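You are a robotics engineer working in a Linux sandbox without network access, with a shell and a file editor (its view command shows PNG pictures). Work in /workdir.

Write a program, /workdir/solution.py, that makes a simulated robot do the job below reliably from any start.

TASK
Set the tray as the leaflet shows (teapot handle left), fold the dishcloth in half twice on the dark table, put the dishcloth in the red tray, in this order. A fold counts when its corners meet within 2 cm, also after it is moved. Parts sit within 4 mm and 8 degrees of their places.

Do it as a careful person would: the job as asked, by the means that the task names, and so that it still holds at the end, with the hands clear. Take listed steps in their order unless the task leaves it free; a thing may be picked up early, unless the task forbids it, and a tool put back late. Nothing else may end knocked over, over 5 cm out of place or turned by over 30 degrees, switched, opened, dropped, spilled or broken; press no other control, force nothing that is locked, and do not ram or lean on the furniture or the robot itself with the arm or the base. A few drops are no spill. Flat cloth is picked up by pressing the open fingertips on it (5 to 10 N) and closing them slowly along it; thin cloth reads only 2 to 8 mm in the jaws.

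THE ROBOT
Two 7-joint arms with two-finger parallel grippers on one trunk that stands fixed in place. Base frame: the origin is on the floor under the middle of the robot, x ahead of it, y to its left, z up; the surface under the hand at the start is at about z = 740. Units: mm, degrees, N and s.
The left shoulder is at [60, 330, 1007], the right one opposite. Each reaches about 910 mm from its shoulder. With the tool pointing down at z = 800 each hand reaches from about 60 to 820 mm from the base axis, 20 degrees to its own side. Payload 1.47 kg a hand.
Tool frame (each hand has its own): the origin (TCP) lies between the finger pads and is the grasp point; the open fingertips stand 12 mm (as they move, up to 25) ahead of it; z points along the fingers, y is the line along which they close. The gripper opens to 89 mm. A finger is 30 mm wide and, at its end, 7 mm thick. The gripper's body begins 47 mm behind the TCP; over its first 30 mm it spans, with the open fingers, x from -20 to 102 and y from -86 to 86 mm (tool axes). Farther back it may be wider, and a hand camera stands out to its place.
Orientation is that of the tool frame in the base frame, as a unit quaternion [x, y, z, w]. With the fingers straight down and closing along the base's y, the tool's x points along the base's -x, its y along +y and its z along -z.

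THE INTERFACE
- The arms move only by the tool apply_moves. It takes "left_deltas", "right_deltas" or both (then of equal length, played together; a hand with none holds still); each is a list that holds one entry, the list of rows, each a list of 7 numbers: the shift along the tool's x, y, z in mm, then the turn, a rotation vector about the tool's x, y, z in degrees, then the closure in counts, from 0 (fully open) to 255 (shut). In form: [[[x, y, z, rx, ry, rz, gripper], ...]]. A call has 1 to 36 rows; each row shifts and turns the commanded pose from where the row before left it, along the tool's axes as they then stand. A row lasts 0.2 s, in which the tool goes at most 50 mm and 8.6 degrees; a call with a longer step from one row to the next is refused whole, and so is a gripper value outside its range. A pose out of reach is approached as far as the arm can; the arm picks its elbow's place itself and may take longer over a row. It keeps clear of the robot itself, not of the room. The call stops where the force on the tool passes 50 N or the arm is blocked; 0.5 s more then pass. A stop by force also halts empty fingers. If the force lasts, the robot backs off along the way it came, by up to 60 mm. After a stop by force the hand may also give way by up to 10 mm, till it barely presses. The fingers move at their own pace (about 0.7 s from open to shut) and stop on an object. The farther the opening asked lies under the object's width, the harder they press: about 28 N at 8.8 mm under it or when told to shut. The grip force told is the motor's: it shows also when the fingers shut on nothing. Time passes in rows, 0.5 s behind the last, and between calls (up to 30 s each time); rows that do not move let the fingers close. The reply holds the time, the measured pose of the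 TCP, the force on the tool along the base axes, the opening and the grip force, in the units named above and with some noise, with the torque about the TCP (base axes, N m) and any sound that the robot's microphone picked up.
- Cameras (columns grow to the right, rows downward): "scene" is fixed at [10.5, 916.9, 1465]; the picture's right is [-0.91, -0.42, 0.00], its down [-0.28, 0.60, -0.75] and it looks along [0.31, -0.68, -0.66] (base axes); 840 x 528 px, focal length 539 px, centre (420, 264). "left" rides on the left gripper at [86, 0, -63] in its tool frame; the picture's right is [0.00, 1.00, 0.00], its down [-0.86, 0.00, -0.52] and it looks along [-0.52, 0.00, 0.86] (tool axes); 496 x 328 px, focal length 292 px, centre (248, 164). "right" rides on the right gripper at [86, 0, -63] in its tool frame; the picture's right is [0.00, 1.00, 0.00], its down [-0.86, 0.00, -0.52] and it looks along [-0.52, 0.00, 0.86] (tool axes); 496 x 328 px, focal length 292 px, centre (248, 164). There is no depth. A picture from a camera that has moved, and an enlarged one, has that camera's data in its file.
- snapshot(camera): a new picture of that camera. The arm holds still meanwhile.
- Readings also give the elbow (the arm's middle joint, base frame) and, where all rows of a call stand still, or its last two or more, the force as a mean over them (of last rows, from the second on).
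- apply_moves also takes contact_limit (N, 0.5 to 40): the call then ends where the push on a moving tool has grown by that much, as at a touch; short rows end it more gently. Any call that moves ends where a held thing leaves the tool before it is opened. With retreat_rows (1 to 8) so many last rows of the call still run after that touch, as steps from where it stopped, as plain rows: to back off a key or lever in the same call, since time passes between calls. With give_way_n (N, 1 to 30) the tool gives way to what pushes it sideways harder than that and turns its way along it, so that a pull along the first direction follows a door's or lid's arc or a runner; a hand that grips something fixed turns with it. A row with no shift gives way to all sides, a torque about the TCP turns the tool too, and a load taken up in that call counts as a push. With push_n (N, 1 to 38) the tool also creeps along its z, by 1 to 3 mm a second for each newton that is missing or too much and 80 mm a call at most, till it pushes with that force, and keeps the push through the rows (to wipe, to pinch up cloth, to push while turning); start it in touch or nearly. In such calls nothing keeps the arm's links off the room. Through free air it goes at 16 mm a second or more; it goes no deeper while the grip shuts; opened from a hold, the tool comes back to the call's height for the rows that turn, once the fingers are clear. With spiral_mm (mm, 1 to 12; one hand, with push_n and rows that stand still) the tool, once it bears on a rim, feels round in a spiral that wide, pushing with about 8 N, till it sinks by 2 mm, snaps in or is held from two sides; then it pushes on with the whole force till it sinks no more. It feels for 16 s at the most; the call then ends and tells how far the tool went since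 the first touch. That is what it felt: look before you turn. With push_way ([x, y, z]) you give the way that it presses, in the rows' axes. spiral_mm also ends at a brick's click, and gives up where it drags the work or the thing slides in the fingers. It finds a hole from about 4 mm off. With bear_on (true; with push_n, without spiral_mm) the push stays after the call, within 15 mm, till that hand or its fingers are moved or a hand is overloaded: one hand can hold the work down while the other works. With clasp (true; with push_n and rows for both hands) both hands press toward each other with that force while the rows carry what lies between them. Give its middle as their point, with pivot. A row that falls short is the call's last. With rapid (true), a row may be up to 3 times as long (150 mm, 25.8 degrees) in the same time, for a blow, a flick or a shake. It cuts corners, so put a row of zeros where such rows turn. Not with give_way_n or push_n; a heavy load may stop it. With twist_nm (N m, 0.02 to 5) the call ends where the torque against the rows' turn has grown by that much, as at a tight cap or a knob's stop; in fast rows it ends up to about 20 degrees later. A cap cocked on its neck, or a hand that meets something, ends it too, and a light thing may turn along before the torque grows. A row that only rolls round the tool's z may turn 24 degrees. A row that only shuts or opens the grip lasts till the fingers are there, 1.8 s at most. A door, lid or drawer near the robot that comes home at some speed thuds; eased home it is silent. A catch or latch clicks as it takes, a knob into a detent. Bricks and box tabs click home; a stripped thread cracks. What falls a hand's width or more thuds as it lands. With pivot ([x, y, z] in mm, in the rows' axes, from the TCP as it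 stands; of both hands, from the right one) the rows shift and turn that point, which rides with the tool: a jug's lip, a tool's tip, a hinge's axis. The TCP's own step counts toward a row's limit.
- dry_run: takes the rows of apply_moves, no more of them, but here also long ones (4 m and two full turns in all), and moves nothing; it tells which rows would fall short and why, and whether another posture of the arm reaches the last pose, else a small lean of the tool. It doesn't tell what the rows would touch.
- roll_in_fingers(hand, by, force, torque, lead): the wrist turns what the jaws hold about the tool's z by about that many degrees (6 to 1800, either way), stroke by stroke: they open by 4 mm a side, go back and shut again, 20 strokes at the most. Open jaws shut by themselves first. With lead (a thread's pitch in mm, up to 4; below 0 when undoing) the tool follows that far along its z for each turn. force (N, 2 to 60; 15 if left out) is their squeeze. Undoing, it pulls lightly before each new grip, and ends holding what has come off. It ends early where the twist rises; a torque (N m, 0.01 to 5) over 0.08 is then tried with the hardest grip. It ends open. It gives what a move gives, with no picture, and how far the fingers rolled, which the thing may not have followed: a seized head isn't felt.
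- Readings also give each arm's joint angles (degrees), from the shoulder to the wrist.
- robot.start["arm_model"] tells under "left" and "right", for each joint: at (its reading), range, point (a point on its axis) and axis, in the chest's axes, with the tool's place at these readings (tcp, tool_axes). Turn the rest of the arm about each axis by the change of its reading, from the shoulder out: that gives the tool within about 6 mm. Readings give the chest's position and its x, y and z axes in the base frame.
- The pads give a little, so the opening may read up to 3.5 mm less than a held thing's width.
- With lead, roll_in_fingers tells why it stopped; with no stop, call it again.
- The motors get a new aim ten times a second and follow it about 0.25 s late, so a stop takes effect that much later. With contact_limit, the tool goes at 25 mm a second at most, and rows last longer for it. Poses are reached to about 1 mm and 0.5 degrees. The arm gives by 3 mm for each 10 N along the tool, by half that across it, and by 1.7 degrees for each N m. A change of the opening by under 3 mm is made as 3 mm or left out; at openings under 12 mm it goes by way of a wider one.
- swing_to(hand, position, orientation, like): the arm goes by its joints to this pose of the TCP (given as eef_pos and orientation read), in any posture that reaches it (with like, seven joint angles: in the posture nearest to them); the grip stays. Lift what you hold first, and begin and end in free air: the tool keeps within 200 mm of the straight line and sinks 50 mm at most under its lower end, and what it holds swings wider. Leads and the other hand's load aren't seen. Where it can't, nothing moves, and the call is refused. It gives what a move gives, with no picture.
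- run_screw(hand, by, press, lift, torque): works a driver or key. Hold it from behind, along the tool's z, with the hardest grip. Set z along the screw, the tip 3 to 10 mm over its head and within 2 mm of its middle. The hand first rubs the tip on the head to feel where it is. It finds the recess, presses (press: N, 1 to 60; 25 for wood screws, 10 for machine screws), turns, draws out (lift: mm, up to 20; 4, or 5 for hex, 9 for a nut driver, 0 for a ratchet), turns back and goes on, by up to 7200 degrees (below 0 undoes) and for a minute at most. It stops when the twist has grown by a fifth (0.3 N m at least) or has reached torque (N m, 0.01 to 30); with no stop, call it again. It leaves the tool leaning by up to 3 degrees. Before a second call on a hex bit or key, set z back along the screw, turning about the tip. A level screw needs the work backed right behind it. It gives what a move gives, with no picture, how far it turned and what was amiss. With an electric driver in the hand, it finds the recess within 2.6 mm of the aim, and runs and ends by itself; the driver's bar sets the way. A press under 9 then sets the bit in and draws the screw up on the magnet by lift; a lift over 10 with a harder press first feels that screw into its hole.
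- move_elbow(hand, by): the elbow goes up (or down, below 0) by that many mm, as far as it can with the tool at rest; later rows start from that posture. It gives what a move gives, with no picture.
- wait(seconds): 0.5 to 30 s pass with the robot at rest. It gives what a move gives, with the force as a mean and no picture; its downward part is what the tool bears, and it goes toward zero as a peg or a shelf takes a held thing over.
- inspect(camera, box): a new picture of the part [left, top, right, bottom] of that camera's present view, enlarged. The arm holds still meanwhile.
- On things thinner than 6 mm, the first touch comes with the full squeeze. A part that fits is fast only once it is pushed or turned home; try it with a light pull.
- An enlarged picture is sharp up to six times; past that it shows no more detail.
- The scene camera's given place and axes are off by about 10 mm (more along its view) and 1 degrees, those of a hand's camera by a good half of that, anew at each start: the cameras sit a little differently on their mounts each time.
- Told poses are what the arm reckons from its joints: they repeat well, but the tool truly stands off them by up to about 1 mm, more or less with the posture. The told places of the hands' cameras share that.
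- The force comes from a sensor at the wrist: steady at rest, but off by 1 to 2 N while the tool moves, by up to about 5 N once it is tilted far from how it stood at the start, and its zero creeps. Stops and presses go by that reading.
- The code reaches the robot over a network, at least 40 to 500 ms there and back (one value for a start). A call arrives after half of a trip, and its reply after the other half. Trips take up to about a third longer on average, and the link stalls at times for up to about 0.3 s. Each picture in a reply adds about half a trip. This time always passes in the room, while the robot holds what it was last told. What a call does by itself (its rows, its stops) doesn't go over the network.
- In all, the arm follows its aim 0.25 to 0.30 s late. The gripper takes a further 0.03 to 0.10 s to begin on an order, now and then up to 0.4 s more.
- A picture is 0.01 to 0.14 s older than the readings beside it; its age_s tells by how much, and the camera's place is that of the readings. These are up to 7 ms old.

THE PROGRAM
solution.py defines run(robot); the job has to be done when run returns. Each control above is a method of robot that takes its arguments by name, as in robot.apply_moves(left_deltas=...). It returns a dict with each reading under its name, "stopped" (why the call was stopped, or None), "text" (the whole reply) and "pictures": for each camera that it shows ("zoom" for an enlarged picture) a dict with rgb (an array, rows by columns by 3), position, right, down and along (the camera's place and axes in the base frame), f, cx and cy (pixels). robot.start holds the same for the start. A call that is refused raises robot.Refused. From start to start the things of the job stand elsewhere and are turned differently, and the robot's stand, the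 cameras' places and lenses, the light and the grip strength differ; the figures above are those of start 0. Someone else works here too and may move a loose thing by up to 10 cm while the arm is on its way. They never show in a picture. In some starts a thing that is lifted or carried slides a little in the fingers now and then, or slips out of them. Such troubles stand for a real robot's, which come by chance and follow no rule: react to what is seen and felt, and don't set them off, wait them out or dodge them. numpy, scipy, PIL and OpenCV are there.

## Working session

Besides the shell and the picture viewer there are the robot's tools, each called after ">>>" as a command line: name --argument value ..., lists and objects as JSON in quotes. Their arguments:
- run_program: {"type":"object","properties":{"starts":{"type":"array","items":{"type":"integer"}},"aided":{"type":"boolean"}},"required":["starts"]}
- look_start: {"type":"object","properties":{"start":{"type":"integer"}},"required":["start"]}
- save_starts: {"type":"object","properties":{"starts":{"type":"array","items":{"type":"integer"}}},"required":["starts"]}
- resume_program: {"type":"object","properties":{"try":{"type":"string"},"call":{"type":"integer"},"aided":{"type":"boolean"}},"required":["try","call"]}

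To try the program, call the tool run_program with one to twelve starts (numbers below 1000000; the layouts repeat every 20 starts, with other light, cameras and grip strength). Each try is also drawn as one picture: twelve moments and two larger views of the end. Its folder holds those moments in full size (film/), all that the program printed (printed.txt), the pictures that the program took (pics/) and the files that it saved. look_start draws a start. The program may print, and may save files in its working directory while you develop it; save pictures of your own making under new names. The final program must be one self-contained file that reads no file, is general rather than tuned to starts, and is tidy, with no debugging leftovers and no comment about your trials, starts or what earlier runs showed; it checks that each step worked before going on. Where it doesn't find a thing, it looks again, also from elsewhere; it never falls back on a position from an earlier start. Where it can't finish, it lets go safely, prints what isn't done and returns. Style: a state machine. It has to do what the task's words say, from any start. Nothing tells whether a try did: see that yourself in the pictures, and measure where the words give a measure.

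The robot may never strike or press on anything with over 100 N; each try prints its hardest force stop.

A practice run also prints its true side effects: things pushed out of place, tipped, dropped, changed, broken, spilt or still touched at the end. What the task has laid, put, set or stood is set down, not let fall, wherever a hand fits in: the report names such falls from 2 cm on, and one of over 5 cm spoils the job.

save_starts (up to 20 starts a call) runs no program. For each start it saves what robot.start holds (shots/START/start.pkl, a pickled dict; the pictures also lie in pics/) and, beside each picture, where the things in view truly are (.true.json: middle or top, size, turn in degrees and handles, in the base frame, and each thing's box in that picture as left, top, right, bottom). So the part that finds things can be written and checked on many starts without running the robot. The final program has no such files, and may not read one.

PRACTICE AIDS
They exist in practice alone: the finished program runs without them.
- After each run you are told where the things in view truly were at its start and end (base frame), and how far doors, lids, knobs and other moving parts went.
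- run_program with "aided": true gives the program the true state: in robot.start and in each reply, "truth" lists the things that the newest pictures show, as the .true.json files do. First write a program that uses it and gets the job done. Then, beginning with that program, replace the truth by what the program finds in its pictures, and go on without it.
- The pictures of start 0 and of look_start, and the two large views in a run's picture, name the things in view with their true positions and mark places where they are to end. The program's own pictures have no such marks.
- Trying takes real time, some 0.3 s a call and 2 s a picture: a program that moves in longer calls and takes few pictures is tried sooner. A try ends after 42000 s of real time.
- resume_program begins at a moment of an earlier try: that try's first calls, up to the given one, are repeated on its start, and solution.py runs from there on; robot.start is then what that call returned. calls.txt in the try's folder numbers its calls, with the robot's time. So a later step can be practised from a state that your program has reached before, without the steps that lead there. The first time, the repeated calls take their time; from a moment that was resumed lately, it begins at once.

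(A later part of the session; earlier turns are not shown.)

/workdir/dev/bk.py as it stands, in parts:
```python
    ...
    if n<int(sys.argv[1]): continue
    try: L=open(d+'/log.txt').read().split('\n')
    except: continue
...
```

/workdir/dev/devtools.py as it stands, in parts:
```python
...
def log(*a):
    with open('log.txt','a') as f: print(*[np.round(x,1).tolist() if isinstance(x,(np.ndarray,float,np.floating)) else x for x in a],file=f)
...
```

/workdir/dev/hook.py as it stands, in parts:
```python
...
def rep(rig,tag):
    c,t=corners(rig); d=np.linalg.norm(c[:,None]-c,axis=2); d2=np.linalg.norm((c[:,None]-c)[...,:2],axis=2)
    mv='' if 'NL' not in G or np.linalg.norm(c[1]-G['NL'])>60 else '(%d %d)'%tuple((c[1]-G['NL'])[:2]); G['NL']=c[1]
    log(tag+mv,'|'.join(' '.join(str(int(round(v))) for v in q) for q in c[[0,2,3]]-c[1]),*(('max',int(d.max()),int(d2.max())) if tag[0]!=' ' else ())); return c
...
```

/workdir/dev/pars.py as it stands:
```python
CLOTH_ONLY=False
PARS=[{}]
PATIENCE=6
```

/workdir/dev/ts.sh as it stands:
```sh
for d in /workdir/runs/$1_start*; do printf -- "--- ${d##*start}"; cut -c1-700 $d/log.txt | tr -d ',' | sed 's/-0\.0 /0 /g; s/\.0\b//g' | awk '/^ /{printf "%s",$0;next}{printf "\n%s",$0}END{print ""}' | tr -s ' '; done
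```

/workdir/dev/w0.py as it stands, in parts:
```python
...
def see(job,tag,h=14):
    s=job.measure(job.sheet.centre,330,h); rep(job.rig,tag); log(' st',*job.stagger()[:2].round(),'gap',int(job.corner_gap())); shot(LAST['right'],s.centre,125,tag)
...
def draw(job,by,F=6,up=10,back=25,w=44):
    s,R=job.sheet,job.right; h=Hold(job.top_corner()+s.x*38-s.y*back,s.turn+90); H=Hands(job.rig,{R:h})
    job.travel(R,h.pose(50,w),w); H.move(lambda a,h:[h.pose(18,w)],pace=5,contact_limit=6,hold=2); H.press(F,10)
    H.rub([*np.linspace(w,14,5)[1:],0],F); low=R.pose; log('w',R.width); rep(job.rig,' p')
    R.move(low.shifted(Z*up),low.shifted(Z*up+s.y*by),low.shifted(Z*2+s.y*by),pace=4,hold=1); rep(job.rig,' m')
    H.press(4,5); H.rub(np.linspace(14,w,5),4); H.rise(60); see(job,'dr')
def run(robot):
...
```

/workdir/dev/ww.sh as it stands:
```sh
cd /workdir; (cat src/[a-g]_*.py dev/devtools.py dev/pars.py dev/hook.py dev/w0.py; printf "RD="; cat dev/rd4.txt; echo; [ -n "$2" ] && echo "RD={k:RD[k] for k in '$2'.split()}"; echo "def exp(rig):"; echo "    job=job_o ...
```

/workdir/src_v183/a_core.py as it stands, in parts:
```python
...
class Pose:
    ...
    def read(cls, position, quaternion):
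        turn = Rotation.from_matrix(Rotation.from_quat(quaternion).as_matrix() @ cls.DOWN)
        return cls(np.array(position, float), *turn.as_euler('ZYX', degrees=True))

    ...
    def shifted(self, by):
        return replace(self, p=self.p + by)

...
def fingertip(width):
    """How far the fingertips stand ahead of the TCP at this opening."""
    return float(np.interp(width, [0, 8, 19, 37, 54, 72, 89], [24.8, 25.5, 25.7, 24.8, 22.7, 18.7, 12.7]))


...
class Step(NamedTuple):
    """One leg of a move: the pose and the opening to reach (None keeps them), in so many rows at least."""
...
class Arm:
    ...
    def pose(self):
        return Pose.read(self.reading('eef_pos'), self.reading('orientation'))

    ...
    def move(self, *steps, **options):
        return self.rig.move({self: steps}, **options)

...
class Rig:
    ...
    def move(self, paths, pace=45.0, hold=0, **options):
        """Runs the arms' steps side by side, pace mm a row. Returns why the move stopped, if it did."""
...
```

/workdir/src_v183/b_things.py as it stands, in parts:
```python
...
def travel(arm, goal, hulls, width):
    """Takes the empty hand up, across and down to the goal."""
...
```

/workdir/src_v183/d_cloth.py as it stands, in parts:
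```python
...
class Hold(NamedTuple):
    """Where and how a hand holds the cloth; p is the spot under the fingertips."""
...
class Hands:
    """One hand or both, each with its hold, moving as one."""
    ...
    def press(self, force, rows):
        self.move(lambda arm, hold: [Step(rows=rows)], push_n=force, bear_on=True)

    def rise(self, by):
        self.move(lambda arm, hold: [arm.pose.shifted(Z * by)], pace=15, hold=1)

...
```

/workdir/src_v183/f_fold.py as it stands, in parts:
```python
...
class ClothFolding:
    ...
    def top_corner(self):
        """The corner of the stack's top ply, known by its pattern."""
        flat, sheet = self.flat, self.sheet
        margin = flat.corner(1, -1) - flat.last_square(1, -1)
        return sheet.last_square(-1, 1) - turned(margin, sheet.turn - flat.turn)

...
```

View /workdir/dev/a.png

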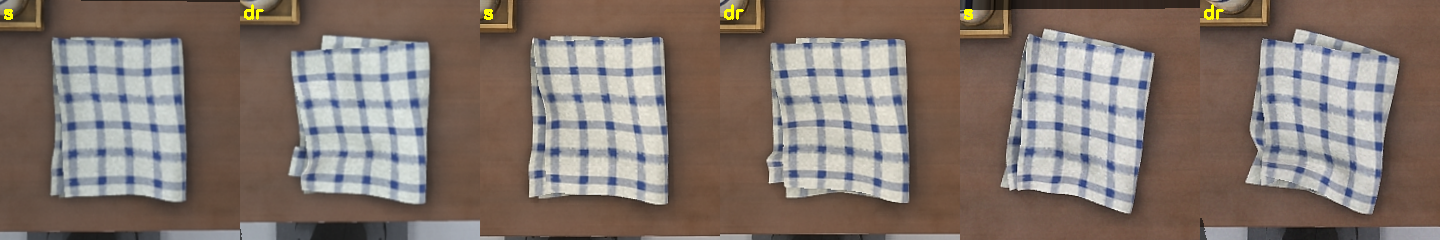

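```bash
cd /workdir && for f in $(ls runs/1[3-8][0-9]_*/log.txt); do if grep -q "^e1" $f; then echo "$(echo $f | sed 's/runs\///; s/_start/_/; s/\/log.txt//') $(grep '^e1' $f | head -1 | tr -d ',' | cut -d']' -f1) $(grep -A1 '^STACK' $f | head -2 | tr '\n' ' ' | sed 's/\.0//g; s/gap.*//') $(grep '^_TRAY' $f | tail -1)"; fi; done | tail -50 | sed 's/STACK([^)]*)/S/; s/_TRAY([^)]*)/T/' | tr -s ' '
```

```text
134_170 e1 [-2 1 -11 1 S 9 15 9|2 -3 5|10 -4 -2 max 21 19 sz 174 146 st -1 12 _TRAY 7 3 6|4 -12 3|10 -2 -2 max 15 15
134_190 e1 [-9 4 -8 7 S 4 13 12|13 3 13|8 -5 -2 max 23 18 sz 176 150 st -7 10 _TRAY 4 24 4|5 0 5|9 -1 -2 max 26 25
134_191 e1 [-3 7 -10 7 S 19 1 8|20 -2 8|10 -7 -2 max 21 20 sz 183 139 st -18 0 _TRAY 14 1 3|15 -5 5|8 -6 -2 max 16 15
134_197 e1 [-3 9 -12 12 S 30 8 11|14 1 12|9 -9 -2 max 32 31 sz 186 150 st -13 -5 _TRAY 27 18 10|10 -3 10|9 -4 -1 max 33 32
134_56 e1 [-8 4 -6 6 S 2 -3 8|7 -12 6|7 -5 -2 max 15 13 sz 175 143 st -4 11 _TRAY 2 -3 6|2 -15 6|5 -7 -2 max 16 15
134_57 e1 [-8 12 -15 15 S 13 4 9|10 -10 11|20 -6 0 max 20 20 sz 181 144 st -7 7 _TRAY 14 -3 6|12 -14 8|17 -6 -1 max 20 18
134_58 e1 [-5 4 -8 6 S 8 -3 6|14 -8 7|9 -3 -2 max 17 16 sz 176 142 st -9 6 _TRAY 8 -3 5|10 -10 5|8 -6 -2 max 15 14
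140_191 e1 [-5 1 -10 5 
142_197 e1 [-6 10 -11 11 
143_197 e1 [-2 26 23 23 
144_59 e1 [-7 1 -11 3 S -5 -5 6|7 -10 7|11 -3 -2 max 18 16 sz 179 142 st -9 7 _TRAY -1 -6 6|6 -13 6|10 -5 -2 max 15 14
144_66 e1 [-6 0 -12 2 S -2 -2 7|2 -12 6|13 -2 -2 max 17 15 sz 179 142 st -3 11 _TRAY 1 -4 7|4 -16 7|10 -5 -2 max 17 16
144_70 e1 [-8 3 -10 5 S 13 3 9|15 -7 11|11 -3 -1 max 19 16 sz 178 140 st -9 7 _TRAY 15 -1 3|14 -10 2|8 -8 -2 max 17 17
144_71 e1 [-5 1 -13 2 S -2 2 8|2 -8 7|12 -3 -1 max 17 14 sz 179 143 st -3 10 _TRAY -2 -3 5|2 -15 6|12 -3 -2 max 17 15
144_75 e1 [-2 0 -12 1 S -2 -5 4|-2 -16 5|12 -1 -1 max 21 20 sz 180 144 st 1 9 _TRAY 0 -6 6|0 -16 6|10 -4 -2 max 17 16
144_77 e1 [-3 2 -14 5 S 11 -3 4|9 -11 5|14 -3 -1 max 15 14 sz 179 142 st -2 9 _TRAY 8 -4 5|8 -11 8|11 -5 -2 max 15 13
144_90 e1 [-7 2 -10 3 S 12 -1 9|14 -18 9|10 -2 -2 max 24 22 sz 175 141 st -7 16 _TRAY 12 -2 4|8 -17 7|9 -5 -2 max 20 18
144_97 e1 [-2 3 -12 6 S 2 -5 8|4 -14 10|13 -3 -1 max 17 14 sz 178 142 st -3 10 _TRAY 2 -5 8|1 -13 6|8 -6 -2 max 14 13
145_20 e1 [-5 1 -12 2 S 0 1 7|3 -12 8|12 -2 -2 max 16 13 sz 180 142 st -3 12 _TRAY 1 -4 5|2 -16 7|11 -3 -2 max 18 16
145_22 e1 [1 0 -13 1 S 3 3 15|1 -5 12|13 -1 0 max 18 13 sz 180 144 st 1 8 _TRAY 3 2 13|2 -13 6|12 -2 -1 max 17 15
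145_23 e1 [-6 1 -12 3 S 2 3 9|6 -6 8|13 -1 -1 max 15 13 sz 178 141 st -3 10 _TRAY 4 -3 7|7 -12 6|10 -5 -2 max 15 13
145_24 e1 [-4 1 -12 2 S 2 -4 9|6 -10 8|11 -2 -1 max 14 11 sz 174 141 st -5 6 _TRAY 3 -4 7|8 -12 7|9 -5 -2 max 16 14
145_26 e1 [6 1 -7 1 S 18 22 2|15 10 4|8 -1 -2 max 28 28 sz 178 148 st 5 13 _TRAY 13 5 4|9 -6 6|8 -3 -2 max 14 13
145_30 e1 [-4 1 -11 1 S 5 12 8|9 -2 6|12 -1 -1 max 17 14 sz 175 145 st -2 16 _TRAY 3 1 18|-5 -19 5|9 -4 -2 max 25 21
145_33 e1 [-3 0 -12 2 S 1 3 13|-4 -14 7|12 0 -1 max 22 21 sz 177 143 st 3 16 _TRAY 8 1 7|2 -15 4|11 -2 -2 max 17 17
145_34 e1 [-3 2 -12 4 S 8 3 6|9 -2 7|11 -5 -2 max 12 12 sz 181 142 st -6 1 _TRAY 12 -3 3|11 -8 5|8 -7 -1 max 14 13
145_36 e1 [-6 3 -11 4 S 3 -1 6|4 -10 7|11 -2 -2 max 13 11 sz 177 143 st -1 9 _TRAY 3 -3 4|3 -15 4|9 -4 -2 max 15 15
145_37 e1 [-3 2 -14 4 S -6 -6 7|-8 -15 9|14 -3 -1 max 26 25 sz 187 143 st 2 9 _TRAY -4 -9 5|-6 -18 6|11 -5 -2 max 22 21
163_38 e1 [-5 2 -13 3 S 12 6 4|11 -8 7|13 -3 -2 max 15 14 sz 178 145 st -8 6 T 11 1 3|10 -11 3|9 -8 -2 max 15 14
163_39 e1 [0 1 -9 2 S 7 -4 5|4 -14 6|9 -1 -2 max 16 14 sz 177 144 st -2 11 T 6 -5 5|4 -15 4|8 -4 -2 max 16 15
163_40 e1 [-3 1 -10 3 S 3 0 5|1 -12 7|11 -2 -2 max 16 14 sz 176 141 st 1 10 T 16 -2 1|9 -12 6|8 -4 -2 max 16 16
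163_43 e1 [-4 2 -9 4 S 5 -5 6|11 -12 7|10 -4 -2 max 17 16 sz 176 142 st -8 10 T 4 -4 5|8 -12 6|9 -4 -2 max 15 14
163_44 e1 [-3 2 -11 4 S 2 8 6|1 -8 8|7 -3 -2 max 16 16 sz 176 146 st 2 15 T 17 6 7|13 -13 7|9 -7 -2 max 19 19
163_45 e1 [-6 2 -13 3 S 10 3 7|9 -14 9|13 -3 -1 max 18 17 sz 175 145 st -8 11 T 7 0 6|7 -14 4|11 -5 -2 max 16 15
163_46 e1 [-5 1 -13 2 S 8 1 9|16 -13 7|13 0 -1 max 21 20 sz 176 140 st -11 12 T 8 -2 6|10 -14 6|10 -5 -2 max 18 17
163_49 e1 [-5 1 -14 2 S 3 -3 8|4 -12 9|13 -3 -1 max 16 13 sz 177 141 st -0 11 T 0 -4 5|-1 -14 4|4 -6 -2 max 14 14
163_50 e1 [-5 2 -12 3 S 4 -1 8|3 -10 8|12 -3 -1 max 14 12 sz 175 141 st 1 11 T 2 -3 6|-1 -14 8|7 -5 -2 max 16 14
163_51 e1 [-7 1 -14 2 S 2 -5 8|8 -11 7|13 -3 -1 max 15 13 sz 174 141 st -5 9 T 4 -5 7|2 -13 7|12 -5 -2 max 15 13
181_53 e1 [-7 2 -1 -2 STACK 12 -9 1|3 -20 -3|4 -9 -13 max 20 20 sz 172 156 st -6 20 T 14 -10 16|13 -37 2|4 -5 -2 max 39 39
181_54 e1 [-8 3 -9 5 S -5 -2 9|3 -16 4|10 -4 -2 max 18 16 sz 179 145 st -12 18 T -2 -5 5|5 -15 4|10 -6 -2 max 16 15
181_60 e1 [-5 1 -13 3 S 3 1 8|6 -7 9|12 -3 -1 max 13 12 sz 178 142 st -5 12 T 4 -2 7|8 -11 8|10 -5 -2 max 15 13
181_61 e1 [0 1 -13 0 S 6 4 4|6 -5 5|13 0 -1 max 13 13 sz 178 143 st -0 12 T 8 -2 4|7 -11 5|11 -3 -2 max 13 13
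181_62 e1 [-8 2 -14 3 S 18 -15 20|13 -16 5|12 -7 -2 max 30 23 sz 183 140 st -14 18 T 15 5 4|12 -10 3|10 -7 -2 max 16 15
181_63 e1 [-7 3 -10 4 S 8 0 5|9 -10 5|11 -4 -2 max 14 13 sz 174 143 st -7 11 T 6 -3 3|5 -15 4|9 -6 -2 max 16 15
181_64 e1 [-6 1 -11 2 S -1 -4 6|4 -12 7|11 -2 -2 max 15 12 sz 177 141 st -5 12 T 1 -5 7|2 -13 6|9 -5 -2 max 14 13
181_65 e1 [-18 11 -8 6 S 12 5 16|47 -13 43|8 -21 -2 max 65 48 sz 181 283 st -16 16 
181_67 e1 [-5 0 -14 2 S 8 -1 8|9 -10 7|13 -2 -1 max 15 13 sz 176 141 st -9 11 T 10 -1 1|12 -10 3|11 -4 -2 max 15 15
181_68 e1 [-5 2 -11 3 S 6 3 4|7 -9 5|11 -3 -2 max 12 12 sz 176 142 st -3 15 T 6 -3 3|6 -11 4|9 -6 -2 max 13 12
181_69 e1 [-10 4 -10 5 S -1 -2 8|9 -9 7|10 -4 -2 max 15 12 sz 175 140 st -12 12 T 1 -4 7|7 -11 6|8 -6 -2 max 14 13
181_72 e1 [-4 3 -9 5 S 2 -2 5|2 -11 7|7 -4 -2 max 13 11 sz 176 140 st -5 8 T 1 -3 5|0 -12 5|5 -6 -2 max 13 12
```

```bash
cd /workdir && sh dev/ww.sh "see(job,'s',9); draw(job,8,F=3.5,w=30)" "183_262 184_1300 184_1322 184_1325 184_1328 183_245 184_1312"
```

```text
(no output)
```

>>> resume_program --try "184_start1325" --call 279 --aided true

```text
start 1325: the program ran to its end; ended at 561 s after 19 calls; force stops 0; side effects: none; picture: runs/188_start1325/film.png
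truly, at the start (base frame, mm): clay teapot middle [386.0, 216.0, 772.0], turned -7.0 degrees; tea strainer middle [338.0, 55.0, 758.0], turned 78.0 degrees; teapot lid middle [352.0, -30.0, 756.0], turned 93.0 degrees; green tea caddy middle [577.0, -61.0, 775.0], turned 97.0 degrees; caddy lid middle [438.0, 27.0, 750.0], turned 71.0 degrees; tasting cup middle [504.0, 313.0, 765.0], turned 44.0 degrees; tasting cup middle [345.0, 348.0, 765.0], turned 137.0 degrees; tasting cup middle [607.0, 304.0, 765.0], turned -170.0 degrees; tasting cup middle [635.0, 379.0, 765.0], turned -80.0 degrees; dishcloth middle [478.0, -239.0, 741.0], its own corners [[303.0, -96.0, 741.0], [302.0, -369.0, 741.0], [645.0, -376.0, 741.0], [646.0, -103.0, 742.0]], 100% lying open; dark table top [630.0, -100.0, 740.0], turned -90.0 degrees; towel basket top [500.0, -500.0, 745.0], turned -90.0 degrees; bamboo tea tray middle [585.0, 125.0, 748.0], turned -90.0 degrees
truly, at the end (base frame, mm): clay teapot middle [632.0, 171.0, 780.0], turned 179.0 degrees; tea strainer middle [620.0, 145.0, 796.0], turned 98.0 degrees; teapot lid middle [621.0, 145.0, 823.0], turned 122.0 degrees; green tea caddy middle [625.0, 37.0, 783.0], turned 98.0 degrees; caddy lid middle [626.0, 37.0, 814.0], turned 71.0 degrees; tasting cup middle [533.0, 93.0, 773.0], turned -52.0 degrees; tasting cup middle [533.0, 222.0, 773.0], turned -133.0 degrees; tasting cup middle [533.0, 30.0, 773.0], turned 109.0 degrees; tasting cup middle [533.0, 157.0, 773.0], turned -130.0 degrees; dishcloth middle [403.0, -90.0, 745.0], its own corners [[319.0, -25.0, 742.0], [324.0, -18.0, 750.0], [324.0, -32.0, 751.0], [331.0, -28.0, 741.0]], 28% lying open; dark table top [630.0, -100.0, 740.0], turned -90.0 degrees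; towel basket top [500.0, -500.0, 745.0], turned -90.0 degrees; bamboo tea tray middle [585.0, 125.0, 748.0], turned -90.0 degrees
```

>>> resume_program --try "184_start1322" --call 320 --aided true

```text
start 1322: the program ran to its end; ended at 639 s after 19 calls; force stops 0; side effects: none; picture: runs/189_start1322/film.png
truly, at the start (base frame, mm): clay teapot middle [375.0, 211.0, 772.0], turned -2.0 degrees; tea strainer middle [344.0, 62.0, 758.0], turned 84.0 degrees; teapot lid middle [353.0, -33.0, 756.0], turned 116.0 degrees; green tea caddy middle [441.0, 55.0, 775.0], turned 96.0 degrees; caddy lid middle [507.0, -53.0, 750.0], turned 87.0 degrees; tasting cup middle [590.0, 319.0, 765.0], turned 133.0 degrees; tasting cup middle [591.0, 432.0, 765.0], turned -9.0 degrees; tasting cup middle [502.0, 367.0, 765.0], turned 27.0 degrees; tasting cup middle [339.0, 375.0, 765.0], turned -117.0 degrees; dishcloth middle [491.0, -248.0, 741.0], its own corners [[317.0, -104.0, 741.0], [314.0, -377.0, 741.0], [657.0, -386.0, 741.0], [660.0, -112.0, 742.0]], 100% lying open; dark table top [630.0, -100.0, 740.0], turned -90.0 degrees; towel basket top [500.0, -500.0, 745.0], turned -90.0 degrees; bamboo tea tray middle [585.0, 125.0, 748.0], turned -90.0 degrees; red tray middle [500.0, -500.0, 755.0], turned -90.0 degrees; tea tray leaflet middle [826.0, 163.0, 873.0], turned -94.0 degrees
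truly, at the end (base frame, mm): clay teapot middle [632.0, 172.0, 780.0], turned 180.0 degrees; teapot lid middle [621.0, 144.0, 823.0], turned -179.0 degrees; green tea caddy middle [626.0, 38.0, 783.0], turned 96.0 degrees; caddy lid middle [627.0, 38.0, 814.0], turned 138.0 degrees; tasting cup middle [534.0, 29.0, 773.0], turned 102.0 degrees; tasting cup middle [533.0, 158.0, 773.0], turned -69.0 degrees; tasting cup middle [533.0, 93.0, 773.0], turned -73.0 degrees; tasting cup middle [532.0, 221.0, 773.0], turned -37.0 degrees; dishcloth middle [402.0, -88.0, 745.0], its own corners [[321.0, -20.0, 743.0], [323.0, -11.0, 750.0], [335.0, -21.0, 748.0], [332.0, -23.0, 741.0]], 28% lying open; dark table top [630.0, -100.0, 740.0], turned -90.0 degrees; towel basket top [500.0, -500.0, 745.0], turned -90.0 degrees; bamboo tea tray middle [585.0, 125.0, 748.0], turned -90.0 degrees
```

```bash
cd /workdir && for r in 188 189; do sh dev/ts.sh $r; done
```

```text
--- 1325
s 4 7 8|2 -8 8|11 -3 -1 max 15 15 st 0 17 gap 18
w 0 p(4 2) 4 7 7|10 -5 12|10 -4 0 m(-3 -1) 4 8 5|7 -5 8|11 -3 -1
dr(-1 0) 5 7 8|5 -7 9|12 -3 -1 max 15 14 st -1 18 gap 19
--- 1322
s 3 8 6|9 -9 3|11 -2 -2 max 18 18 st -5 20 gap 21
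w 8.8 p(3 0) 4 7 10|34 -5 13|11 -2 -4 m(-4 11) 2 8 8|31 -2 4|10 -2 -2
dr(0 2) 2 9 7|14 -1 5|11 -3 -2 max 17 15 st -9 14 gap 18
```

```bash
cd /workdir && python3 - <<'E'
s=open('dev/w0.py').read()
s=s.replace("low=R.pose; log('w',R.width); rep(job.rig,' p')","low=R.pose; log(F,w,by,'w',R.width)").replace("pace=4,hold=1); rep(job.rig,' m')","pace=4,hold=1)").replace("H.rise(60); see(job,'dr')","H.rise(60); see(job,' dr',9)")
open('dev/w0.py','w').write(s)
E
sh dev/ww.sh "see(job,'s',9); [draw(job,b,F=F,w=w) for F,w in ((3,44),(3.5,38),(4,36),(4,44)) for b in (8,-8)]" "183_262 184_1300 184_1322 184_1325 184_1328 183_245 184_1312"
```

```text
(no output)
```

>>> resume_program --try "184_start1325" --call 279 --aided true

```text
start 1325: the program ran to its end; ended at 768 s after 94 calls; force stops 0; side effects: none; picture: runs/190_start1325/film.png
truly, at the start (base frame, mm): clay teapot middle [386.0, 216.0, 772.0], turned -7.0 degrees; tea strainer middle [338.0, 55.0, 758.0], turned 78.0 degrees; teapot lid middle [352.0, -30.0, 756.0], turned 93.0 degrees; green tea caddy middle [577.0, -61.0, 775.0], turned 97.0 degrees; caddy lid middle [438.0, 27.0, 750.0], turned 71.0 degrees; tasting cup middle [504.0, 313.0, 765.0], turned 44.0 degrees; tasting cup middle [345.0, 348.0, 765.0], turned 137.0 degrees; tasting cup middle [607.0, 304.0, 765.0], turned -170.0 degrees; tasting cup middle [635.0, 379.0, 765.0], turned -80.0 degrees; dishcloth middle [478.0, -239.0, 741.0], its own corners [[303.0, -96.0, 741.0], [302.0, -369.0, 741.0], [645.0, -376.0, 741.0], [646.0, -103.0, 742.0]], 100% lying open; dark table top [630.0, -100.0, 740.0], turned -90.0 degrees; towel basket top [500.0, -500.0, 745.0], turned -90.0 degrees; bamboo tea tray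 middle [585.0, 125.0, 748.0], turned -90.0 degrees
truly, at the end (base frame, mm): clay teapot middle [632.0, 171.0, 780.0], turned 179.0 degrees; tea strainer middle [620.0, 145.0, 796.0], turned 98.0 degrees; teapot lid middle [621.0, 145.0, 823.0], turned 122.0 degrees; green tea caddy middle [625.0, 37.0, 783.0], turned 98.0 degrees; caddy lid middle [626.0, 37.0, 814.0], turned 71.0 degrees; tasting cup middle [533.0, 93.0, 773.0], turned -52.0 degrees; tasting cup middle [533.0, 222.0, 773.0], turned -133.0 degrees; tasting cup middle [533.0, 30.0, 773.0], turned 109.0 degrees; tasting cup middle [533.0, 157.0, 773.0], turned -130.0 degrees; dishcloth middle [391.0, -84.0, 745.0], its own corners [[309.0, -20.0, 743.0], [306.0, -13.0, 748.0], [312.0, -32.0, 746.0], [320.0, -24.0, 741.0]], 29% lying open; dark table top [630.0, -100.0, 740.0], turned -90.0 degrees; towel basket top [500.0, -500.0, 745.0], turned -90.0 degrees; bamboo tea tray middle [585.0, 125.0, 748.0], turned -90.0 degrees
```

>>> resume_program --try "184_start1322" --call 320 --aided true

```text
start 1322: the program ran to its end; ended at 848 s after 96 calls; force stops 0; side effects: none; picture: runs/191_start1322/film.png
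truly, at the start (base frame, mm): clay teapot middle [375.0, 211.0, 772.0], turned -2.0 degrees; tea strainer middle [344.0, 62.0, 758.0], turned 84.0 degrees; teapot lid middle [353.0, -33.0, 756.0], turned 116.0 degrees; green tea caddy middle [441.0, 55.0, 775.0], turned 96.0 degrees; caddy lid middle [507.0, -53.0, 750.0], turned 87.0 degrees; tasting cup middle [590.0, 319.0, 765.0], turned 133.0 degrees; tasting cup middle [591.0, 432.0, 765.0], turned -9.0 degrees; tasting cup middle [502.0, 367.0, 765.0], turned 27.0 degrees; tasting cup middle [339.0, 375.0, 765.0], turned -117.0 degrees; dishcloth middle [491.0, -248.0, 741.0], its own corners [[317.0, -104.0, 741.0], [314.0, -377.0, 741.0], [657.0, -386.0, 741.0], [660.0, -112.0, 742.0]], 100% lying open; dark table top [630.0, -100.0, 740.0], turned -90.0 degrees; towel basket top [500.0, -500.0, 745.0], turned -90.0 degrees; bamboo tea tray middle [585.0, 125.0, 748.0], turned -90.0 degrees; red tray middle [500.0, -500.0, 755.0], turned -90.0 degrees; tea tray leaflet middle [826.0, 163.0, 873.0], turned -94.0 degrees
truly, at the end (base frame, mm): clay teapot middle [632.0, 172.0, 780.0], turned 180.0 degrees; teapot lid middle [621.0, 144.0, 823.0], turned -179.0 degrees; green tea caddy middle [626.0, 38.0, 783.0], turned 96.0 degrees; caddy lid middle [627.0, 38.0, 814.0], turned 138.0 degrees; tasting cup middle [534.0, 29.0, 773.0], turned 102.0 degrees; tasting cup middle [533.0, 158.0, 773.0], turned -69.0 degrees; tasting cup middle [533.0, 93.0, 773.0], turned -73.0 degrees; tasting cup middle [532.0, 221.0, 773.0], turned -37.0 degrees; dishcloth middle [381.0, -90.0, 746.0], its own corners [[309.0, -24.0, 742.0], [342.0, -20.0, 744.0], [312.0, -33.0, 750.0], [320.0, -27.0, 741.0]], 27%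 lying open; dark table top [630.0, -100.0, 740.0], turned -90.0 degrees; towel basket top [500.0, -500.0, 745.0], turned -90.0 degrees; bamboo tea tray middle [585.0, 125.0, 748.0], turned -90.0 degrees
```

>>> resume_program --try "183_start262" --call 264 --aided true

```text
start 262: the program ran to its end; ended at 829 s after 94 calls; force stops 0; side effects: none; picture: runs/192_start262/film.png
truly, at the start (base frame, mm): clay teapot middle [375.0, 211.0, 772.0], turned -2.0 degrees; tea strainer middle [344.0, 62.0, 758.0], turned 84.0 degrees; teapot lid middle [353.0, -33.0, 756.0], turned 116.0 degrees; green tea caddy middle [441.0, 55.0, 775.0], turned 96.0 degrees; caddy lid middle [507.0, -53.0, 750.0], turned 87.0 degrees; tasting cup middle [590.0, 319.0, 765.0], turned 133.0 degrees; tasting cup middle [591.0, 432.0, 765.0], turned -9.0 degrees; tasting cup middle [502.0, 367.0, 765.0], turned 27.0 degrees; tasting cup middle [339.0, 375.0, 765.0], turned -117.0 degrees; dishcloth middle [491.0, -248.0, 741.0], its own corners [[317.0, -104.0, 741.0], [314.0, -377.0, 741.0], [657.0, -386.0, 741.0], [660.0, -112.0, 742.0]], 100% lying open; dark table top [630.0, -100.0, 740.0], turned -90.0 degrees; towel basket top [500.0, -500.0, 745.0], turned -90.0 degrees; bamboo tea tray middle [585.0, 125.0, 748.0], turned -90.0 degrees; tea tray leaflet middle [826.0, 163.0, 873.0], turned -94.0 degrees; red tray middle [500.0, -500.0, 755.0], turned -90.0 degrees
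truly, at the end (base frame, mm): clay teapot middle [632.0, 171.0, 780.0], turned 179.0 degrees; teapot lid middle [620.0, 145.0, 823.0], turned -174.0 degrees; green tea caddy middle [626.0, 37.0, 783.0], turned 77.0 degrees; caddy lid middle [626.0, 37.0, 814.0], turned 138.0 degrees; tasting cup middle [533.0, 29.0, 773.0], turned 102.0 degrees; tasting cup middle [532.0, 157.0, 773.0], turned -70.0 degrees; tasting cup middle [533.0, 94.0, 773.0], turned -73.0 degrees; tasting cup middle [533.0, 220.0, 773.0], turned -37.0 degrees; dishcloth middle [355.0, -56.0, 745.0], its own corners [[305.0, 30.0, 742.0], [284.0, 30.0, 744.0], [280.0, 14.0, 749.0], [313.0, 20.0, 741.0]], 30% lying open; dark table top [630.0, -100.0, 740.0], turned -90.0 degrees; bamboo tea tray middle [585.0, 125.0, 748.0], turned -90.0 degrees
```

```bash
cd /workdir && for r in 190 191 192; do sh dev/ts.sh $r; done
```

```text
--- 1325
s 4 7 8|2 -8 8|11 -3 -1 max 15 15 st 0 17 gap 18
3 44 8 w 4.4 dr(-3 2) 1 7 7|5 1 7|11 -4 -1 st -3 9 gap 11
3 44 -8 w 3.2 dr(-5 -1) 0 7 6|-1 -6 6|12 -3 -1 st -1 16 gap 17
3.5 38 8 w 3.2 dr(-3 -1) -1 8 5|-4 -1 6|12 -3 -1 st 1 11 gap 12
3.5 38 -8 w 3.2 dr(-3 1) -2 7 6|2 -6 7|12 -3 -1 st -1 17 gap 18
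4 36 8 w 8.4 dr(-2 -1) -3 7 4|6 -1 14|12 -3 -2 st -6 10 gap 12
4 36 -8 w 2.8 dr(0 1) -3 7 4|9 -7 14|11 -4 -2 st -6 17 gap 19
4 44 8 w 0 dr(4 2) -2 8 5|4 -5 6|12 -3 -2 st -2 18 gap 19
4 44 -8 w 2.8 dr(2 3) -3 7 5|3 -12 3|11 -4 -2 st -4 23 gap 24
--- 1322
s 3 8 6|9 -9 3|11 -2 -2 max 18 18 st -5 19 gap 20
3 44 8 w 6 dr(-1 2) 25 15 0|15 -6 3|10 -3 -1 st -33 3 gap 33
3 44 -8 w 2 dr(-2 0) 24 18 1|8 -5 6|10 -3 -1 st -26 6 gap 27
3.5 38 8 w 0 dr(-3 1) 19 20 1|6 -4 5|10 -3 -1 st 13 24 gap 28
3.5 38 -8 w 4.8 dr(-1 0) 23 11 2|9 -9 3|11 -2 -2 st 3 66 gap 66
4 36 8 w 5.3 dr(-7 3) 29 6 -2|20 -6 4|10 -3 -2 st -39 -16 gap 42
4 36 -8 w 6.8 dr(-1 0) 37 6 0|12 -7 7|10 -3 -1 st -39 2 gap 44
4 44 8 w 8 dr(1 2) 35 6 -1|6 -3 4|10 -3 -2 st -29 -2 gap 29
4 44 -8 w 7.7 dr(1 1) 33 4 2|3 -9 8|11 -3 -1 st -34 -2 gap 34
--- 262
s -3 -11 2|-2 -20 9|10 -7 -2 max 22 20 st 2 17 gap 18
3 44 8 w 5.2 dr(-13 14) 7 -13 1|8 -15 4|9 -8 -2 st -49 15 gap 51
3 44 -8 w 6.1 dr(6 2) -1 -17 2|4 -18 4|8 -9 -2 st 1 14 gap 16
3.5 38 8 w 5.2 dr(2 7) 8 -13 1|1 -14 3|7 -9 -2 st 14 43 gap 45
3.5 38 -8 w 4.8 dr(-16 1) 0 -18 1|2 -20 3|8 -8 -2 st -40 7 gap 51
4 36 8 w 7.1 dr(-2 1) -10 -14 1|-7 -12 3|8 -9 -1 st 6 11 gap 36
4 36 -8 w 4.8 dr(-6 -1) -11 -25 2|-4 -18 3|9 -9 -2 st 28 54 gap 61
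4 44 8 w 6.3 dr(-6 5) -19 -15 2|-26 -26 0|8 -10 -2 st -27 14 gap 50
4 44 -8 w 4.8 dr(-1 -1) -21 0 2|-25 -16 7|8 -10 -1 st 4 13 gap 15
```

```bash
cd /workdir && cat >> dev/w0.py <<'E'
def kdraw(job,by,F=4,turn=90,back=25,inn=38,W=(36,28,20,28,36,44)):
    s,R=job.sheet,job.right; h=Hold(job.top_corner()+s.x*inn-s.y*back,s.turn+turn); H=Hands(job.rig,{R:h}); w0=W[-1]
    job.travel(R,h.pose(50,w0),w0); H.move(lambda a,h:[h.pose(18,w0)],pace=5,contact_limit=6); H.press(F,10)
    H.move(lambda a,_:[Step(a.pose.shifted(Z*(fingertip(max(w,14))-fingertip(a.asked))+s.y*by*(k+1)/len(W)),w) for k,w in enumerate(W)],hold=2,push_n=F,bear_on=True)
    H.rise(60); log(F,turn,by); see(job,' kd',9)
E
sh dev/ww.sh "see(job,'s',9); [kdraw(job,b) for b in (8,-8,12,-12)]; [kdraw(job,b,turn=180,back=36,inn=25,W=(36,28,36,44)) for b in (12,-12)]" "183_262 184_1300 184_1322 184_1325 184_1328 183_245 184_1312"
```

```text
(no output)
```

>>> resume_program --try "184_start1325" --call 279 --aided true

```text
start 1325: the program ran to its end; ended at 635 s after 54 calls; force stops 0; side effects: none; picture: runs/193_start1325/film.png
truly, at the start (base frame, mm): clay teapot middle [386.0, 216.0, 772.0], turned -7.0 degrees; tea strainer middle [338.0, 55.0, 758.0], turned 78.0 degrees; teapot lid middle [352.0, -30.0, 756.0], turned 93.0 degrees; green tea caddy middle [577.0, -61.0, 775.0], turned 97.0 degrees; caddy lid middle [438.0, 27.0, 750.0], turned 71.0 degrees; tasting cup middle [504.0, 313.0, 765.0], turned 44.0 degrees; tasting cup middle [345.0, 348.0, 765.0], turned 137.0 degrees; tasting cup middle [607.0, 304.0, 765.0], turned -170.0 degrees; tasting cup middle [635.0, 379.0, 765.0], turned -80.0 degrees; dishcloth middle [478.0, -239.0, 741.0], its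 own corners [[303.0, -96.0, 741.0], [302.0, -369.0, 741.0], [645.0, -376.0, 741.0], [646.0, -103.0, 742.0]], 100% lying open; dark table top [630.0, -100.0, 740.0], turned -90.0 degrees; towel basket top [500.0, -500.0, 745.0], turned -90.0 degrees; bamboo tea tray middle [585.0, 125.0, 748.0], turned -90.0 degrees
truly, at the end (base frame, mm): clay teapot middle [632.0, 171.0, 780.0], turned 179.0 degrees; tea strainer middle [620.0, 145.0, 796.0], turned 98.0 degrees; teapot lid middle [621.0, 145.0, 823.0], turned 122.0 degrees; green tea caddy middle [625.0, 37.0, 783.0], turned 98.0 degrees; caddy lid middle [626.0, 37.0, 814.0], turned 71.0 degrees; tasting cup middle [533.0, 93.0, 773.0], turned -52.0 degrees; tasting cup middle [533.0, 222.0, 773.0], turned -133.0 degrees; tasting cup middle [533.0, 30.0, 773.0], turned 109.0 degrees; tasting cup middle [533.0, 157.0, 773.0], turned -130.0 degrees; dishcloth middle [401.0, -87.0, 745.0], its own corners [[320.0, -25.0, 743.0], [309.0, -22.0, 748.0], [310.0, -38.0, 746.0], [332.0, -29.0, 741.0]], 30% lying open; dark table top [630.0, -100.0, 740.0], turned -90.0 degrees; bamboo tea tray middle [585.0, 125.0, 748.0], turned -90.0 degrees
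```

>>> resume_program --try "184_start1322" --call 320 --aided true

```text
start 1322: the program ran to its end; ended at 717 s after 54 calls; force stops 0; side effects: none; picture: runs/194_start1322/film.png
truly, at the start (base frame, mm): clay teapot middle [375.0, 211.0, 772.0], turned -2.0 degrees; tea strainer middle [344.0, 62.0, 758.0], turned 84.0 degrees; teapot lid middle [353.0, -33.0, 756.0], turned 116.0 degrees; green tea caddy middle [441.0, 55.0, 775.0], turned 96.0 degrees; caddy lid middle [507.0, -53.0, 750.0], turned 87.0 degrees; tasting cup middle [590.0, 319.0, 765.0], turned 133.0 degrees; tasting cup middle [591.0, 432.0, 765.0], turned -9.0 degrees; tasting cup middle [502.0, 367.0, 765.0], turned 27.0 degrees; tasting cup middle [339.0, 375.0, 765.0], turned -117.0 degrees; dishcloth middle [491.0, -248.0, 741.0], its own corners [[317.0, -104.0, 741.0], [314.0, -377.0, 741.0], [657.0, -386.0, 741.0], [660.0, -112.0, 742.0]], 100% lying open; dark table top [630.0, -100.0, 740.0], turned -90.0 degrees; towel basket top [500.0, -500.0, 745.0], turned -90.0 degrees; bamboo tea tray middle [585.0, 125.0, 748.0], turned -90.0 degrees; red tray middle [500.0, -500.0, 755.0], turned -90.0 degrees; tea tray leaflet middle [826.0, 163.0, 873.0], turned -94.0 degrees
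truly, at the end (base frame, mm): clay teapot middle [632.0, 172.0, 780.0], turned 180.0 degrees; teapot lid middle [621.0, 144.0, 823.0], turned -179.0 degrees; green tea caddy middle [626.0, 38.0, 783.0], turned 96.0 degrees; caddy lid middle [627.0, 38.0, 814.0], turned 138.0 degrees; tasting cup middle [534.0, 29.0, 773.0], turned 102.0 degrees; tasting cup middle [533.0, 158.0, 773.0], turned -69.0 degrees; tasting cup middle [533.0, 93.0, 773.0], turned -73.0 degrees; tasting cup middle [532.0, 221.0, 773.0], turned -37.0 degrees; dishcloth middle [413.0, -97.0, 745.0], its own corners [[330.0, -30.0, 743.0], [333.0, -27.0, 748.0], [338.0, -41.0, 747.0], [340.0, -32.0, 741.0]], 30% lying open; dark table top [630.0, -100.0, 740.0], turned -90.0 degrees; towel basket top [500.0, -500.0, 745.0], turned -90.0 degrees; bamboo tea tray middle [585.0, 125.0, 748.0], turned -90.0 degrees
```

>>> resume_program --try "183_start262" --call 264 --aided true

```text
start 262: the program ran to its end; ended at 677 s after 54 calls; force stops 0; side effects: none; picture: runs/195_start262/film.png
truly, at the start (base frame, mm): clay teapot middle [375.0, 211.0, 772.0], turned -2.0 degrees; tea strainer middle [344.0, 62.0, 758.0], turned 84.0 degrees; teapot lid middle [353.0, -33.0, 756.0], turned 116.0 degrees; green tea caddy middle [441.0, 55.0, 775.0], turned 96.0 degrees; caddy lid middle [507.0, -53.0, 750.0], turned 87.0 degrees; tasting cup middle [590.0, 319.0, 765.0], turned 133.0 degrees; tasting cup middle [591.0, 432.0, 765.0], turned -9.0 degrees; tasting cup middle [502.0, 367.0, 765.0], turned 27.0 degrees; tasting cup middle [339.0, 375.0, 765.0], turned -117.0 degrees; dishcloth middle [491.0, -248.0, 741.0], its own corners [[317.0, -104.0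, 741.0], [314.0, -377.0, 741.0], [657.0, -386.0, 741.0], [660.0, -112.0, 742.0]], 100% lying open; dark table top [630.0, -100.0, 740.0], turned -90.0 degrees; towel basket top [500.0, -500.0, 745.0], turned -90.0 degrees; bamboo tea tray middle [585.0, 125.0, 748.0], turned -90.0 degrees; tea tray leaflet middle [826.0, 163.0, 873.0], turned -94.0 degrees; red tray middle [500.0, -500.0, 755.0], turned -90.0 degrees
truly, at the end (base frame, mm): clay teapot middle [632.0, 171.0, 780.0], turned 179.0 degrees; teapot lid middle [620.0, 145.0, 823.0], turned -174.0 degrees; green tea caddy middle [626.0, 37.0, 783.0], turned 77.0 degrees; caddy lid middle [626.0, 37.0, 814.0], turned 138.0 degrees; tasting cup middle [533.0, 29.0, 773.0], turned 102.0 degrees; tasting cup middle [532.0, 157.0, 773.0], turned -70.0 degrees; tasting cup middle [533.0, 94.0, 773.0], turned -73.0 degrees; tasting cup middle [533.0, 220.0, 773.0], turned -37.0 degrees; dishcloth middle [414.0, -81.0, 745.0], its own corners [[359.0, 3.0, 743.0], [345.0, -9.0, 744.0], [331.0, -21.0, 741.0], [368.0, -4.0, 741.0]], 30% lying open; dark table top [630.0, -100.0, 740.0], turned -90.0 degrees; bamboo tea tray middle [585.0, 125.0, 748.0], turned -90.0 degrees
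```

```bash
cd /workdir && for r in 193 194 195; do sh dev/ts.sh $r; done
```

```text
--- 1325
s 4 7 8|2 -8 8|11 -3 -1 max 15 15 st 0 17 gap 18
4 90 8 kd(-1 4) 1 9 7|-1 -5 7|11 -3 -1 st -1 17 gap 18
4 90 -8 kd(-1 -4) 0 7 6|-2 -8 5|12 -3 -1 st -1 18 gap 18
4 90 12 kd(1 7) -1 7 5|-3 -5 6|12 -4 -1 st -1 14 gap 15
4 90 -12 kd(1 -8) -6 6 5|-4 -8 6|12 -3 -1 st -3 16 gap 17
4 180 12 kd(1 6) -10 4 4|-9 -6 4|11 -4 -2 st -2 10 gap 11
4 180 -12 kd(0 -4) -11 3 5|-10 -13 3|12 -4 -2 st -3 17 gap 18
--- 1322
s 3 8 6|9 -9 3|11 -2 -2 max 18 18 st -5 20 gap 21
4 90 8 kd(4 6) 4 10 6|6 -7 4|9 -3 -2 st -4 19 gap 20
4 90 -8 kd(1 -4) 3 6 6|7 -8 4|10 -3 -2 st -5 18 gap 19
4 90 12 kd(1 8) 5 8 6|10 -6 6|10 -3 -2 st -6 17 gap 18
4 90 -12 kd(2 -8) 3 5 5|10 -7 4|10 -3 -2 st -8 17 gap 19
4 180 12 kd(0 7) 4 7 6|9 -6 4|10 -3 -2 st -7 15 gap 18
4 180 -12 kd(0 -6) 3 3 5|8 -11 4|10 -2 -2 st -6 16 gap 18
--- 262
s -3 -11 2|-2 -20 9|10 -7 -2 max 22 20 st 3 17 gap 18
4 90 8 kd(1 4) -3 -11 2|-3 -16 3|10 -7 -2 st 4 16 gap 17
4 90 -8 kd(1 -5) -4 -12 2|-8 -18 1|10 -7 -2 st 9 15 gap 18
4 90 12 kd(6 6) -4 -11 2|-13 -13 1|9 -7 -2 st 11 8 gap 15
4 90 -12 kd(9 -7) -9 -13 2|-23 -17 1|9 -7 -2 st -2 -3 gap 20
4 180 12 kd(3 6) -14 -12 1|-27 -18 -1|8 -8 -1 st 23 11 gap 27
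4 180 -12 kd(-2 -3) -14 -12 1|-28 -24 -2|9 -7 -2 st 25 18 gap 31
```

```bash
cd /workdir && sh dev/ww.sh "see(job,'s',9); [draw(job,b,F=F,w=w) for F,w in ((5,30),(5,30),(5,26)) for b in (8,-8)]" "183_262 184_1300 184_1322 184_1325 184_1328 183_245 184_1312"
```

```text
(no output)
```

>>> resume_program --try "184_start1325" --call 279 --aided true

```text
start 1325: the program ran to its end; ended at 696 s after 72 calls; force stops 0; side effects: none; picture: runs/196_start1325/film.png
truly, at the start (base frame, mm): clay teapot middle [386.0, 216.0, 772.0], turned -7.0 degrees; tea strainer middle [338.0, 55.0, 758.0], turned 78.0 degrees; teapot lid middle [352.0, -30.0, 756.0], turned 93.0 degrees; green tea caddy middle [577.0, -61.0, 775.0], turned 97.0 degrees; caddy lid middle [438.0, 27.0, 750.0], turned 71.0 degrees; tasting cup middle [504.0, 313.0, 765.0], turned 44.0 degrees; tasting cup middle [345.0, 348.0, 765.0], turned 137.0 degrees; tasting cup middle [607.0, 304.0, 765.0], turned -170.0 degrees; tasting cup middle [635.0, 379.0, 765.0], turned -80.0 degrees; dishcloth middle [478.0, -239.0, 741.0], its own corners [[303.0, -96.0, 741.0], [302.0, -369.0, 741.0], [645.0, -376.0, 741.0], [646.0, -103.0, 742.0]], 100% lying open; dark table top [630.0, -100.0, 740.0], turned -90.0 degrees; towel basket top [500.0, -500.0, 745.0], turned -90.0 degrees; bamboo tea tray middle [585.0, 125.0, 748.0], turned -90.0 degrees
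truly, at the end (base frame, mm): clay teapot middle [632.0, 171.0, 780.0], turned 179.0 degrees; tea strainer middle [620.0, 145.0, 796.0], turned 98.0 degrees; teapot lid middle [621.0, 145.0, 823.0], turned 122.0 degrees; green tea caddy middle [625.0, 37.0, 783.0], turned 98.0 degrees; caddy lid middle [626.0, 37.0, 814.0], turned 71.0 degrees; tasting cup middle [533.0, 93.0, 773.0], turned -52.0 degrees; tasting cup middle [533.0, 222.0, 773.0], turned -133.0 degrees; tasting cup middle [533.0, 30.0, 773.0], turned 109.0 degrees; tasting cup middle [533.0, 157.0, 773.0], turned -130.0 degrees; dishcloth middle [405.0, -90.0, 745.0], its own corners [[328.0, -18.0, 742.0], [331.0, -12.0, 750.0], [328.0, -31.0, 756.0], [339.0, -23.0, 741.0]], 28% lying open; dark table top [630.0, -100.0, 740.0], turned -90.0 degrees; towel basket top [500.0, -500.0, 745.0], turned -90.0 degrees; bamboo tea tray middle [585.0, 125.0, 748.0], turned -90.0 degrees
```

>>> resume_program --try "184_start1322" --call 320 --aided true

```text
start 1322: the program ran to its end; ended at 768 s after 72 calls; force stops 0; side effects: none; picture: runs/197_start1322/film.png
truly, at the start (base frame, mm): clay teapot middle [375.0, 211.0, 772.0], turned -2.0 degrees; tea strainer middle [344.0, 62.0, 758.0], turned 84.0 degrees; teapot lid middle [353.0, -33.0, 756.0], turned 116.0 degrees; green tea caddy middle [441.0, 55.0, 775.0], turned 96.0 degrees; caddy lid middle [507.0, -53.0, 750.0], turned 87.0 degrees; tasting cup middle [590.0, 319.0, 765.0], turned 133.0 degrees; tasting cup middle [591.0, 432.0, 765.0], turned -9.0 degrees; tasting cup middle [502.0, 367.0, 765.0], turned 27.0 degrees; tasting cup middle [339.0, 375.0, 765.0], turned -117.0 degrees; dishcloth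 middle [491.0, -248.0, 741.0], its own corners [[317.0, -104.0, 741.0], [314.0, -377.0, 741.0], [657.0, -386.0, 741.0], [660.0, -112.0, 742.0]], 100% lying open; dark table top [630.0, -100.0, 740.0], turned -90.0 degrees; towel basket top [500.0, -500.0, 745.0], turned -90.0 degrees; bamboo tea tray middle [585.0, 125.0, 748.0], turned -90.0 degrees; red tray middle [500.0, -500.0, 755.0], turned -90.0 degrees; tea tray leaflet middle [826.0, 163.0, 873.0], turned -94.0 degrees
truly, at the end (base frame, mm): clay teapot middle [632.0, 172.0, 780.0], turned 180.0 degrees; teapot lid middle [621.0, 144.0, 823.0], turned -179.0 degrees; green tea caddy middle [626.0, 38.0, 783.0], turned 96.0 degrees; caddy lid middle [627.0, 38.0, 814.0], turned 138.0 degrees; tasting cup middle [534.0, 29.0, 773.0], turned 102.0 degrees; tasting cup middle [533.0, 158.0, 773.0], turned -69.0 degrees; tasting cup middle [533.0, 93.0, 773.0], turned -73.0 degrees; tasting cup middle [532.0, 221.0, 773.0], turned -37.0 degrees; dishcloth middle [397.0, -86.0, 745.0], its own corners [[315.0, -22.0, 743.0], [313.0, -13.0, 751.0], [317.0, -34.0, 750.0], [325.0, -25.0, 741.0]], 28% lying open; dark table top [630.0, -100.0, 740.0], turned -90.0 degrees; towel basket top [500.0, -500.0, 745.0], turned -90.0 degrees; bamboo tea tray middle [585.0, 125.0, 748.0], turned -90.0 degrees
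```

>>> resume_program --try "183_start262" --call 264 --aided true

```text
start 262: the program ran to its end; ended at 735 s after 72 calls; force stops 0; side effects: none; picture: runs/198_start262/film.png
truly, at the start (base frame, mm): clay teapot middle [375.0, 211.0, 772.0], turned -2.0 degrees; tea strainer middle [344.0, 62.0, 758.0], turned 84.0 degrees; teapot lid middle [353.0, -33.0, 756.0], turned 116.0 degrees; green tea caddy middle [441.0, 55.0, 775.0], turned 96.0 degrees; caddy lid middle [507.0, -53.0, 750.0], turned 87.0 degrees; tasting cup middle [590.0, 319.0, 765.0], turned 133.0 degrees; tasting cup middle [591.0, 432.0, 765.0], turned -9.0 degrees; tasting cup middle [502.0, 367.0, 765.0], turned 27.0 degrees; tasting cup middle [339.0, 375.0, 765.0], turned -117.0 degrees; dishcloth middle [491.0, -248.0, 741.0], its own corners [[317.0, -104.0, 741.0], [314.0, -377.0, 741.0], [657.0, -386.0, 741.0], [660.0, -112.0, 742.0]], 100% lying open; dark table top [630.0, -100.0, 740.0], turned -90.0 degrees; towel basket top [500.0, -500.0, 745.0], turned -90.0 degrees; bamboo tea tray middle [585.0, 125.0, 748.0], turned -90.0 degrees; tea tray leaflet middle [826.0, 163.0, 873.0], turned -94.0 degrees; red tray middle [500.0, -500.0, 755.0], turned -90.0 degrees
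truly, at the end (base frame, mm): clay teapot middle [632.0, 171.0, 780.0], turned 179.0 degrees; teapot lid middle [620.0, 145.0, 823.0], turned -174.0 degrees; green tea caddy middle [626.0, 37.0, 783.0], turned 77.0 degrees; caddy lid middle [626.0, 37.0, 814.0], turned 138.0 degrees; tasting cup middle [533.0, 29.0, 773.0], turned 102.0 degrees; tasting cup middle [532.0, 157.0, 773.0], turned -70.0 degrees; tasting cup middle [533.0, 94.0, 773.0], turned -73.0 degrees; tasting cup middle [533.0, 220.0, 773.0], turned -37.0 degrees; dishcloth middle [382.0, -66.0, 745.0], its own corners [[319.0, 13.0, 743.0], [312.0, 11.0, 745.0], [322.0, 11.0, 746.0], [327.0, 5.0, 741.0]], 28% lying open; dark table top [630.0, -100.0, 740.0], turned -90.0 degrees; bamboo tea tray middle [585.0, 125.0, 748.0], turned -90.0 degrees
```

```bash
cd /workdir && sh dev/ww.sh "see(job,'s',9); [kdraw(job,b,F=F) for F in (4,2) for b in (24,-24)]" "183_262 184_1300 184_1322 184_1325 184_1328 183_245 184_1312"
```

```text
(no output)
```

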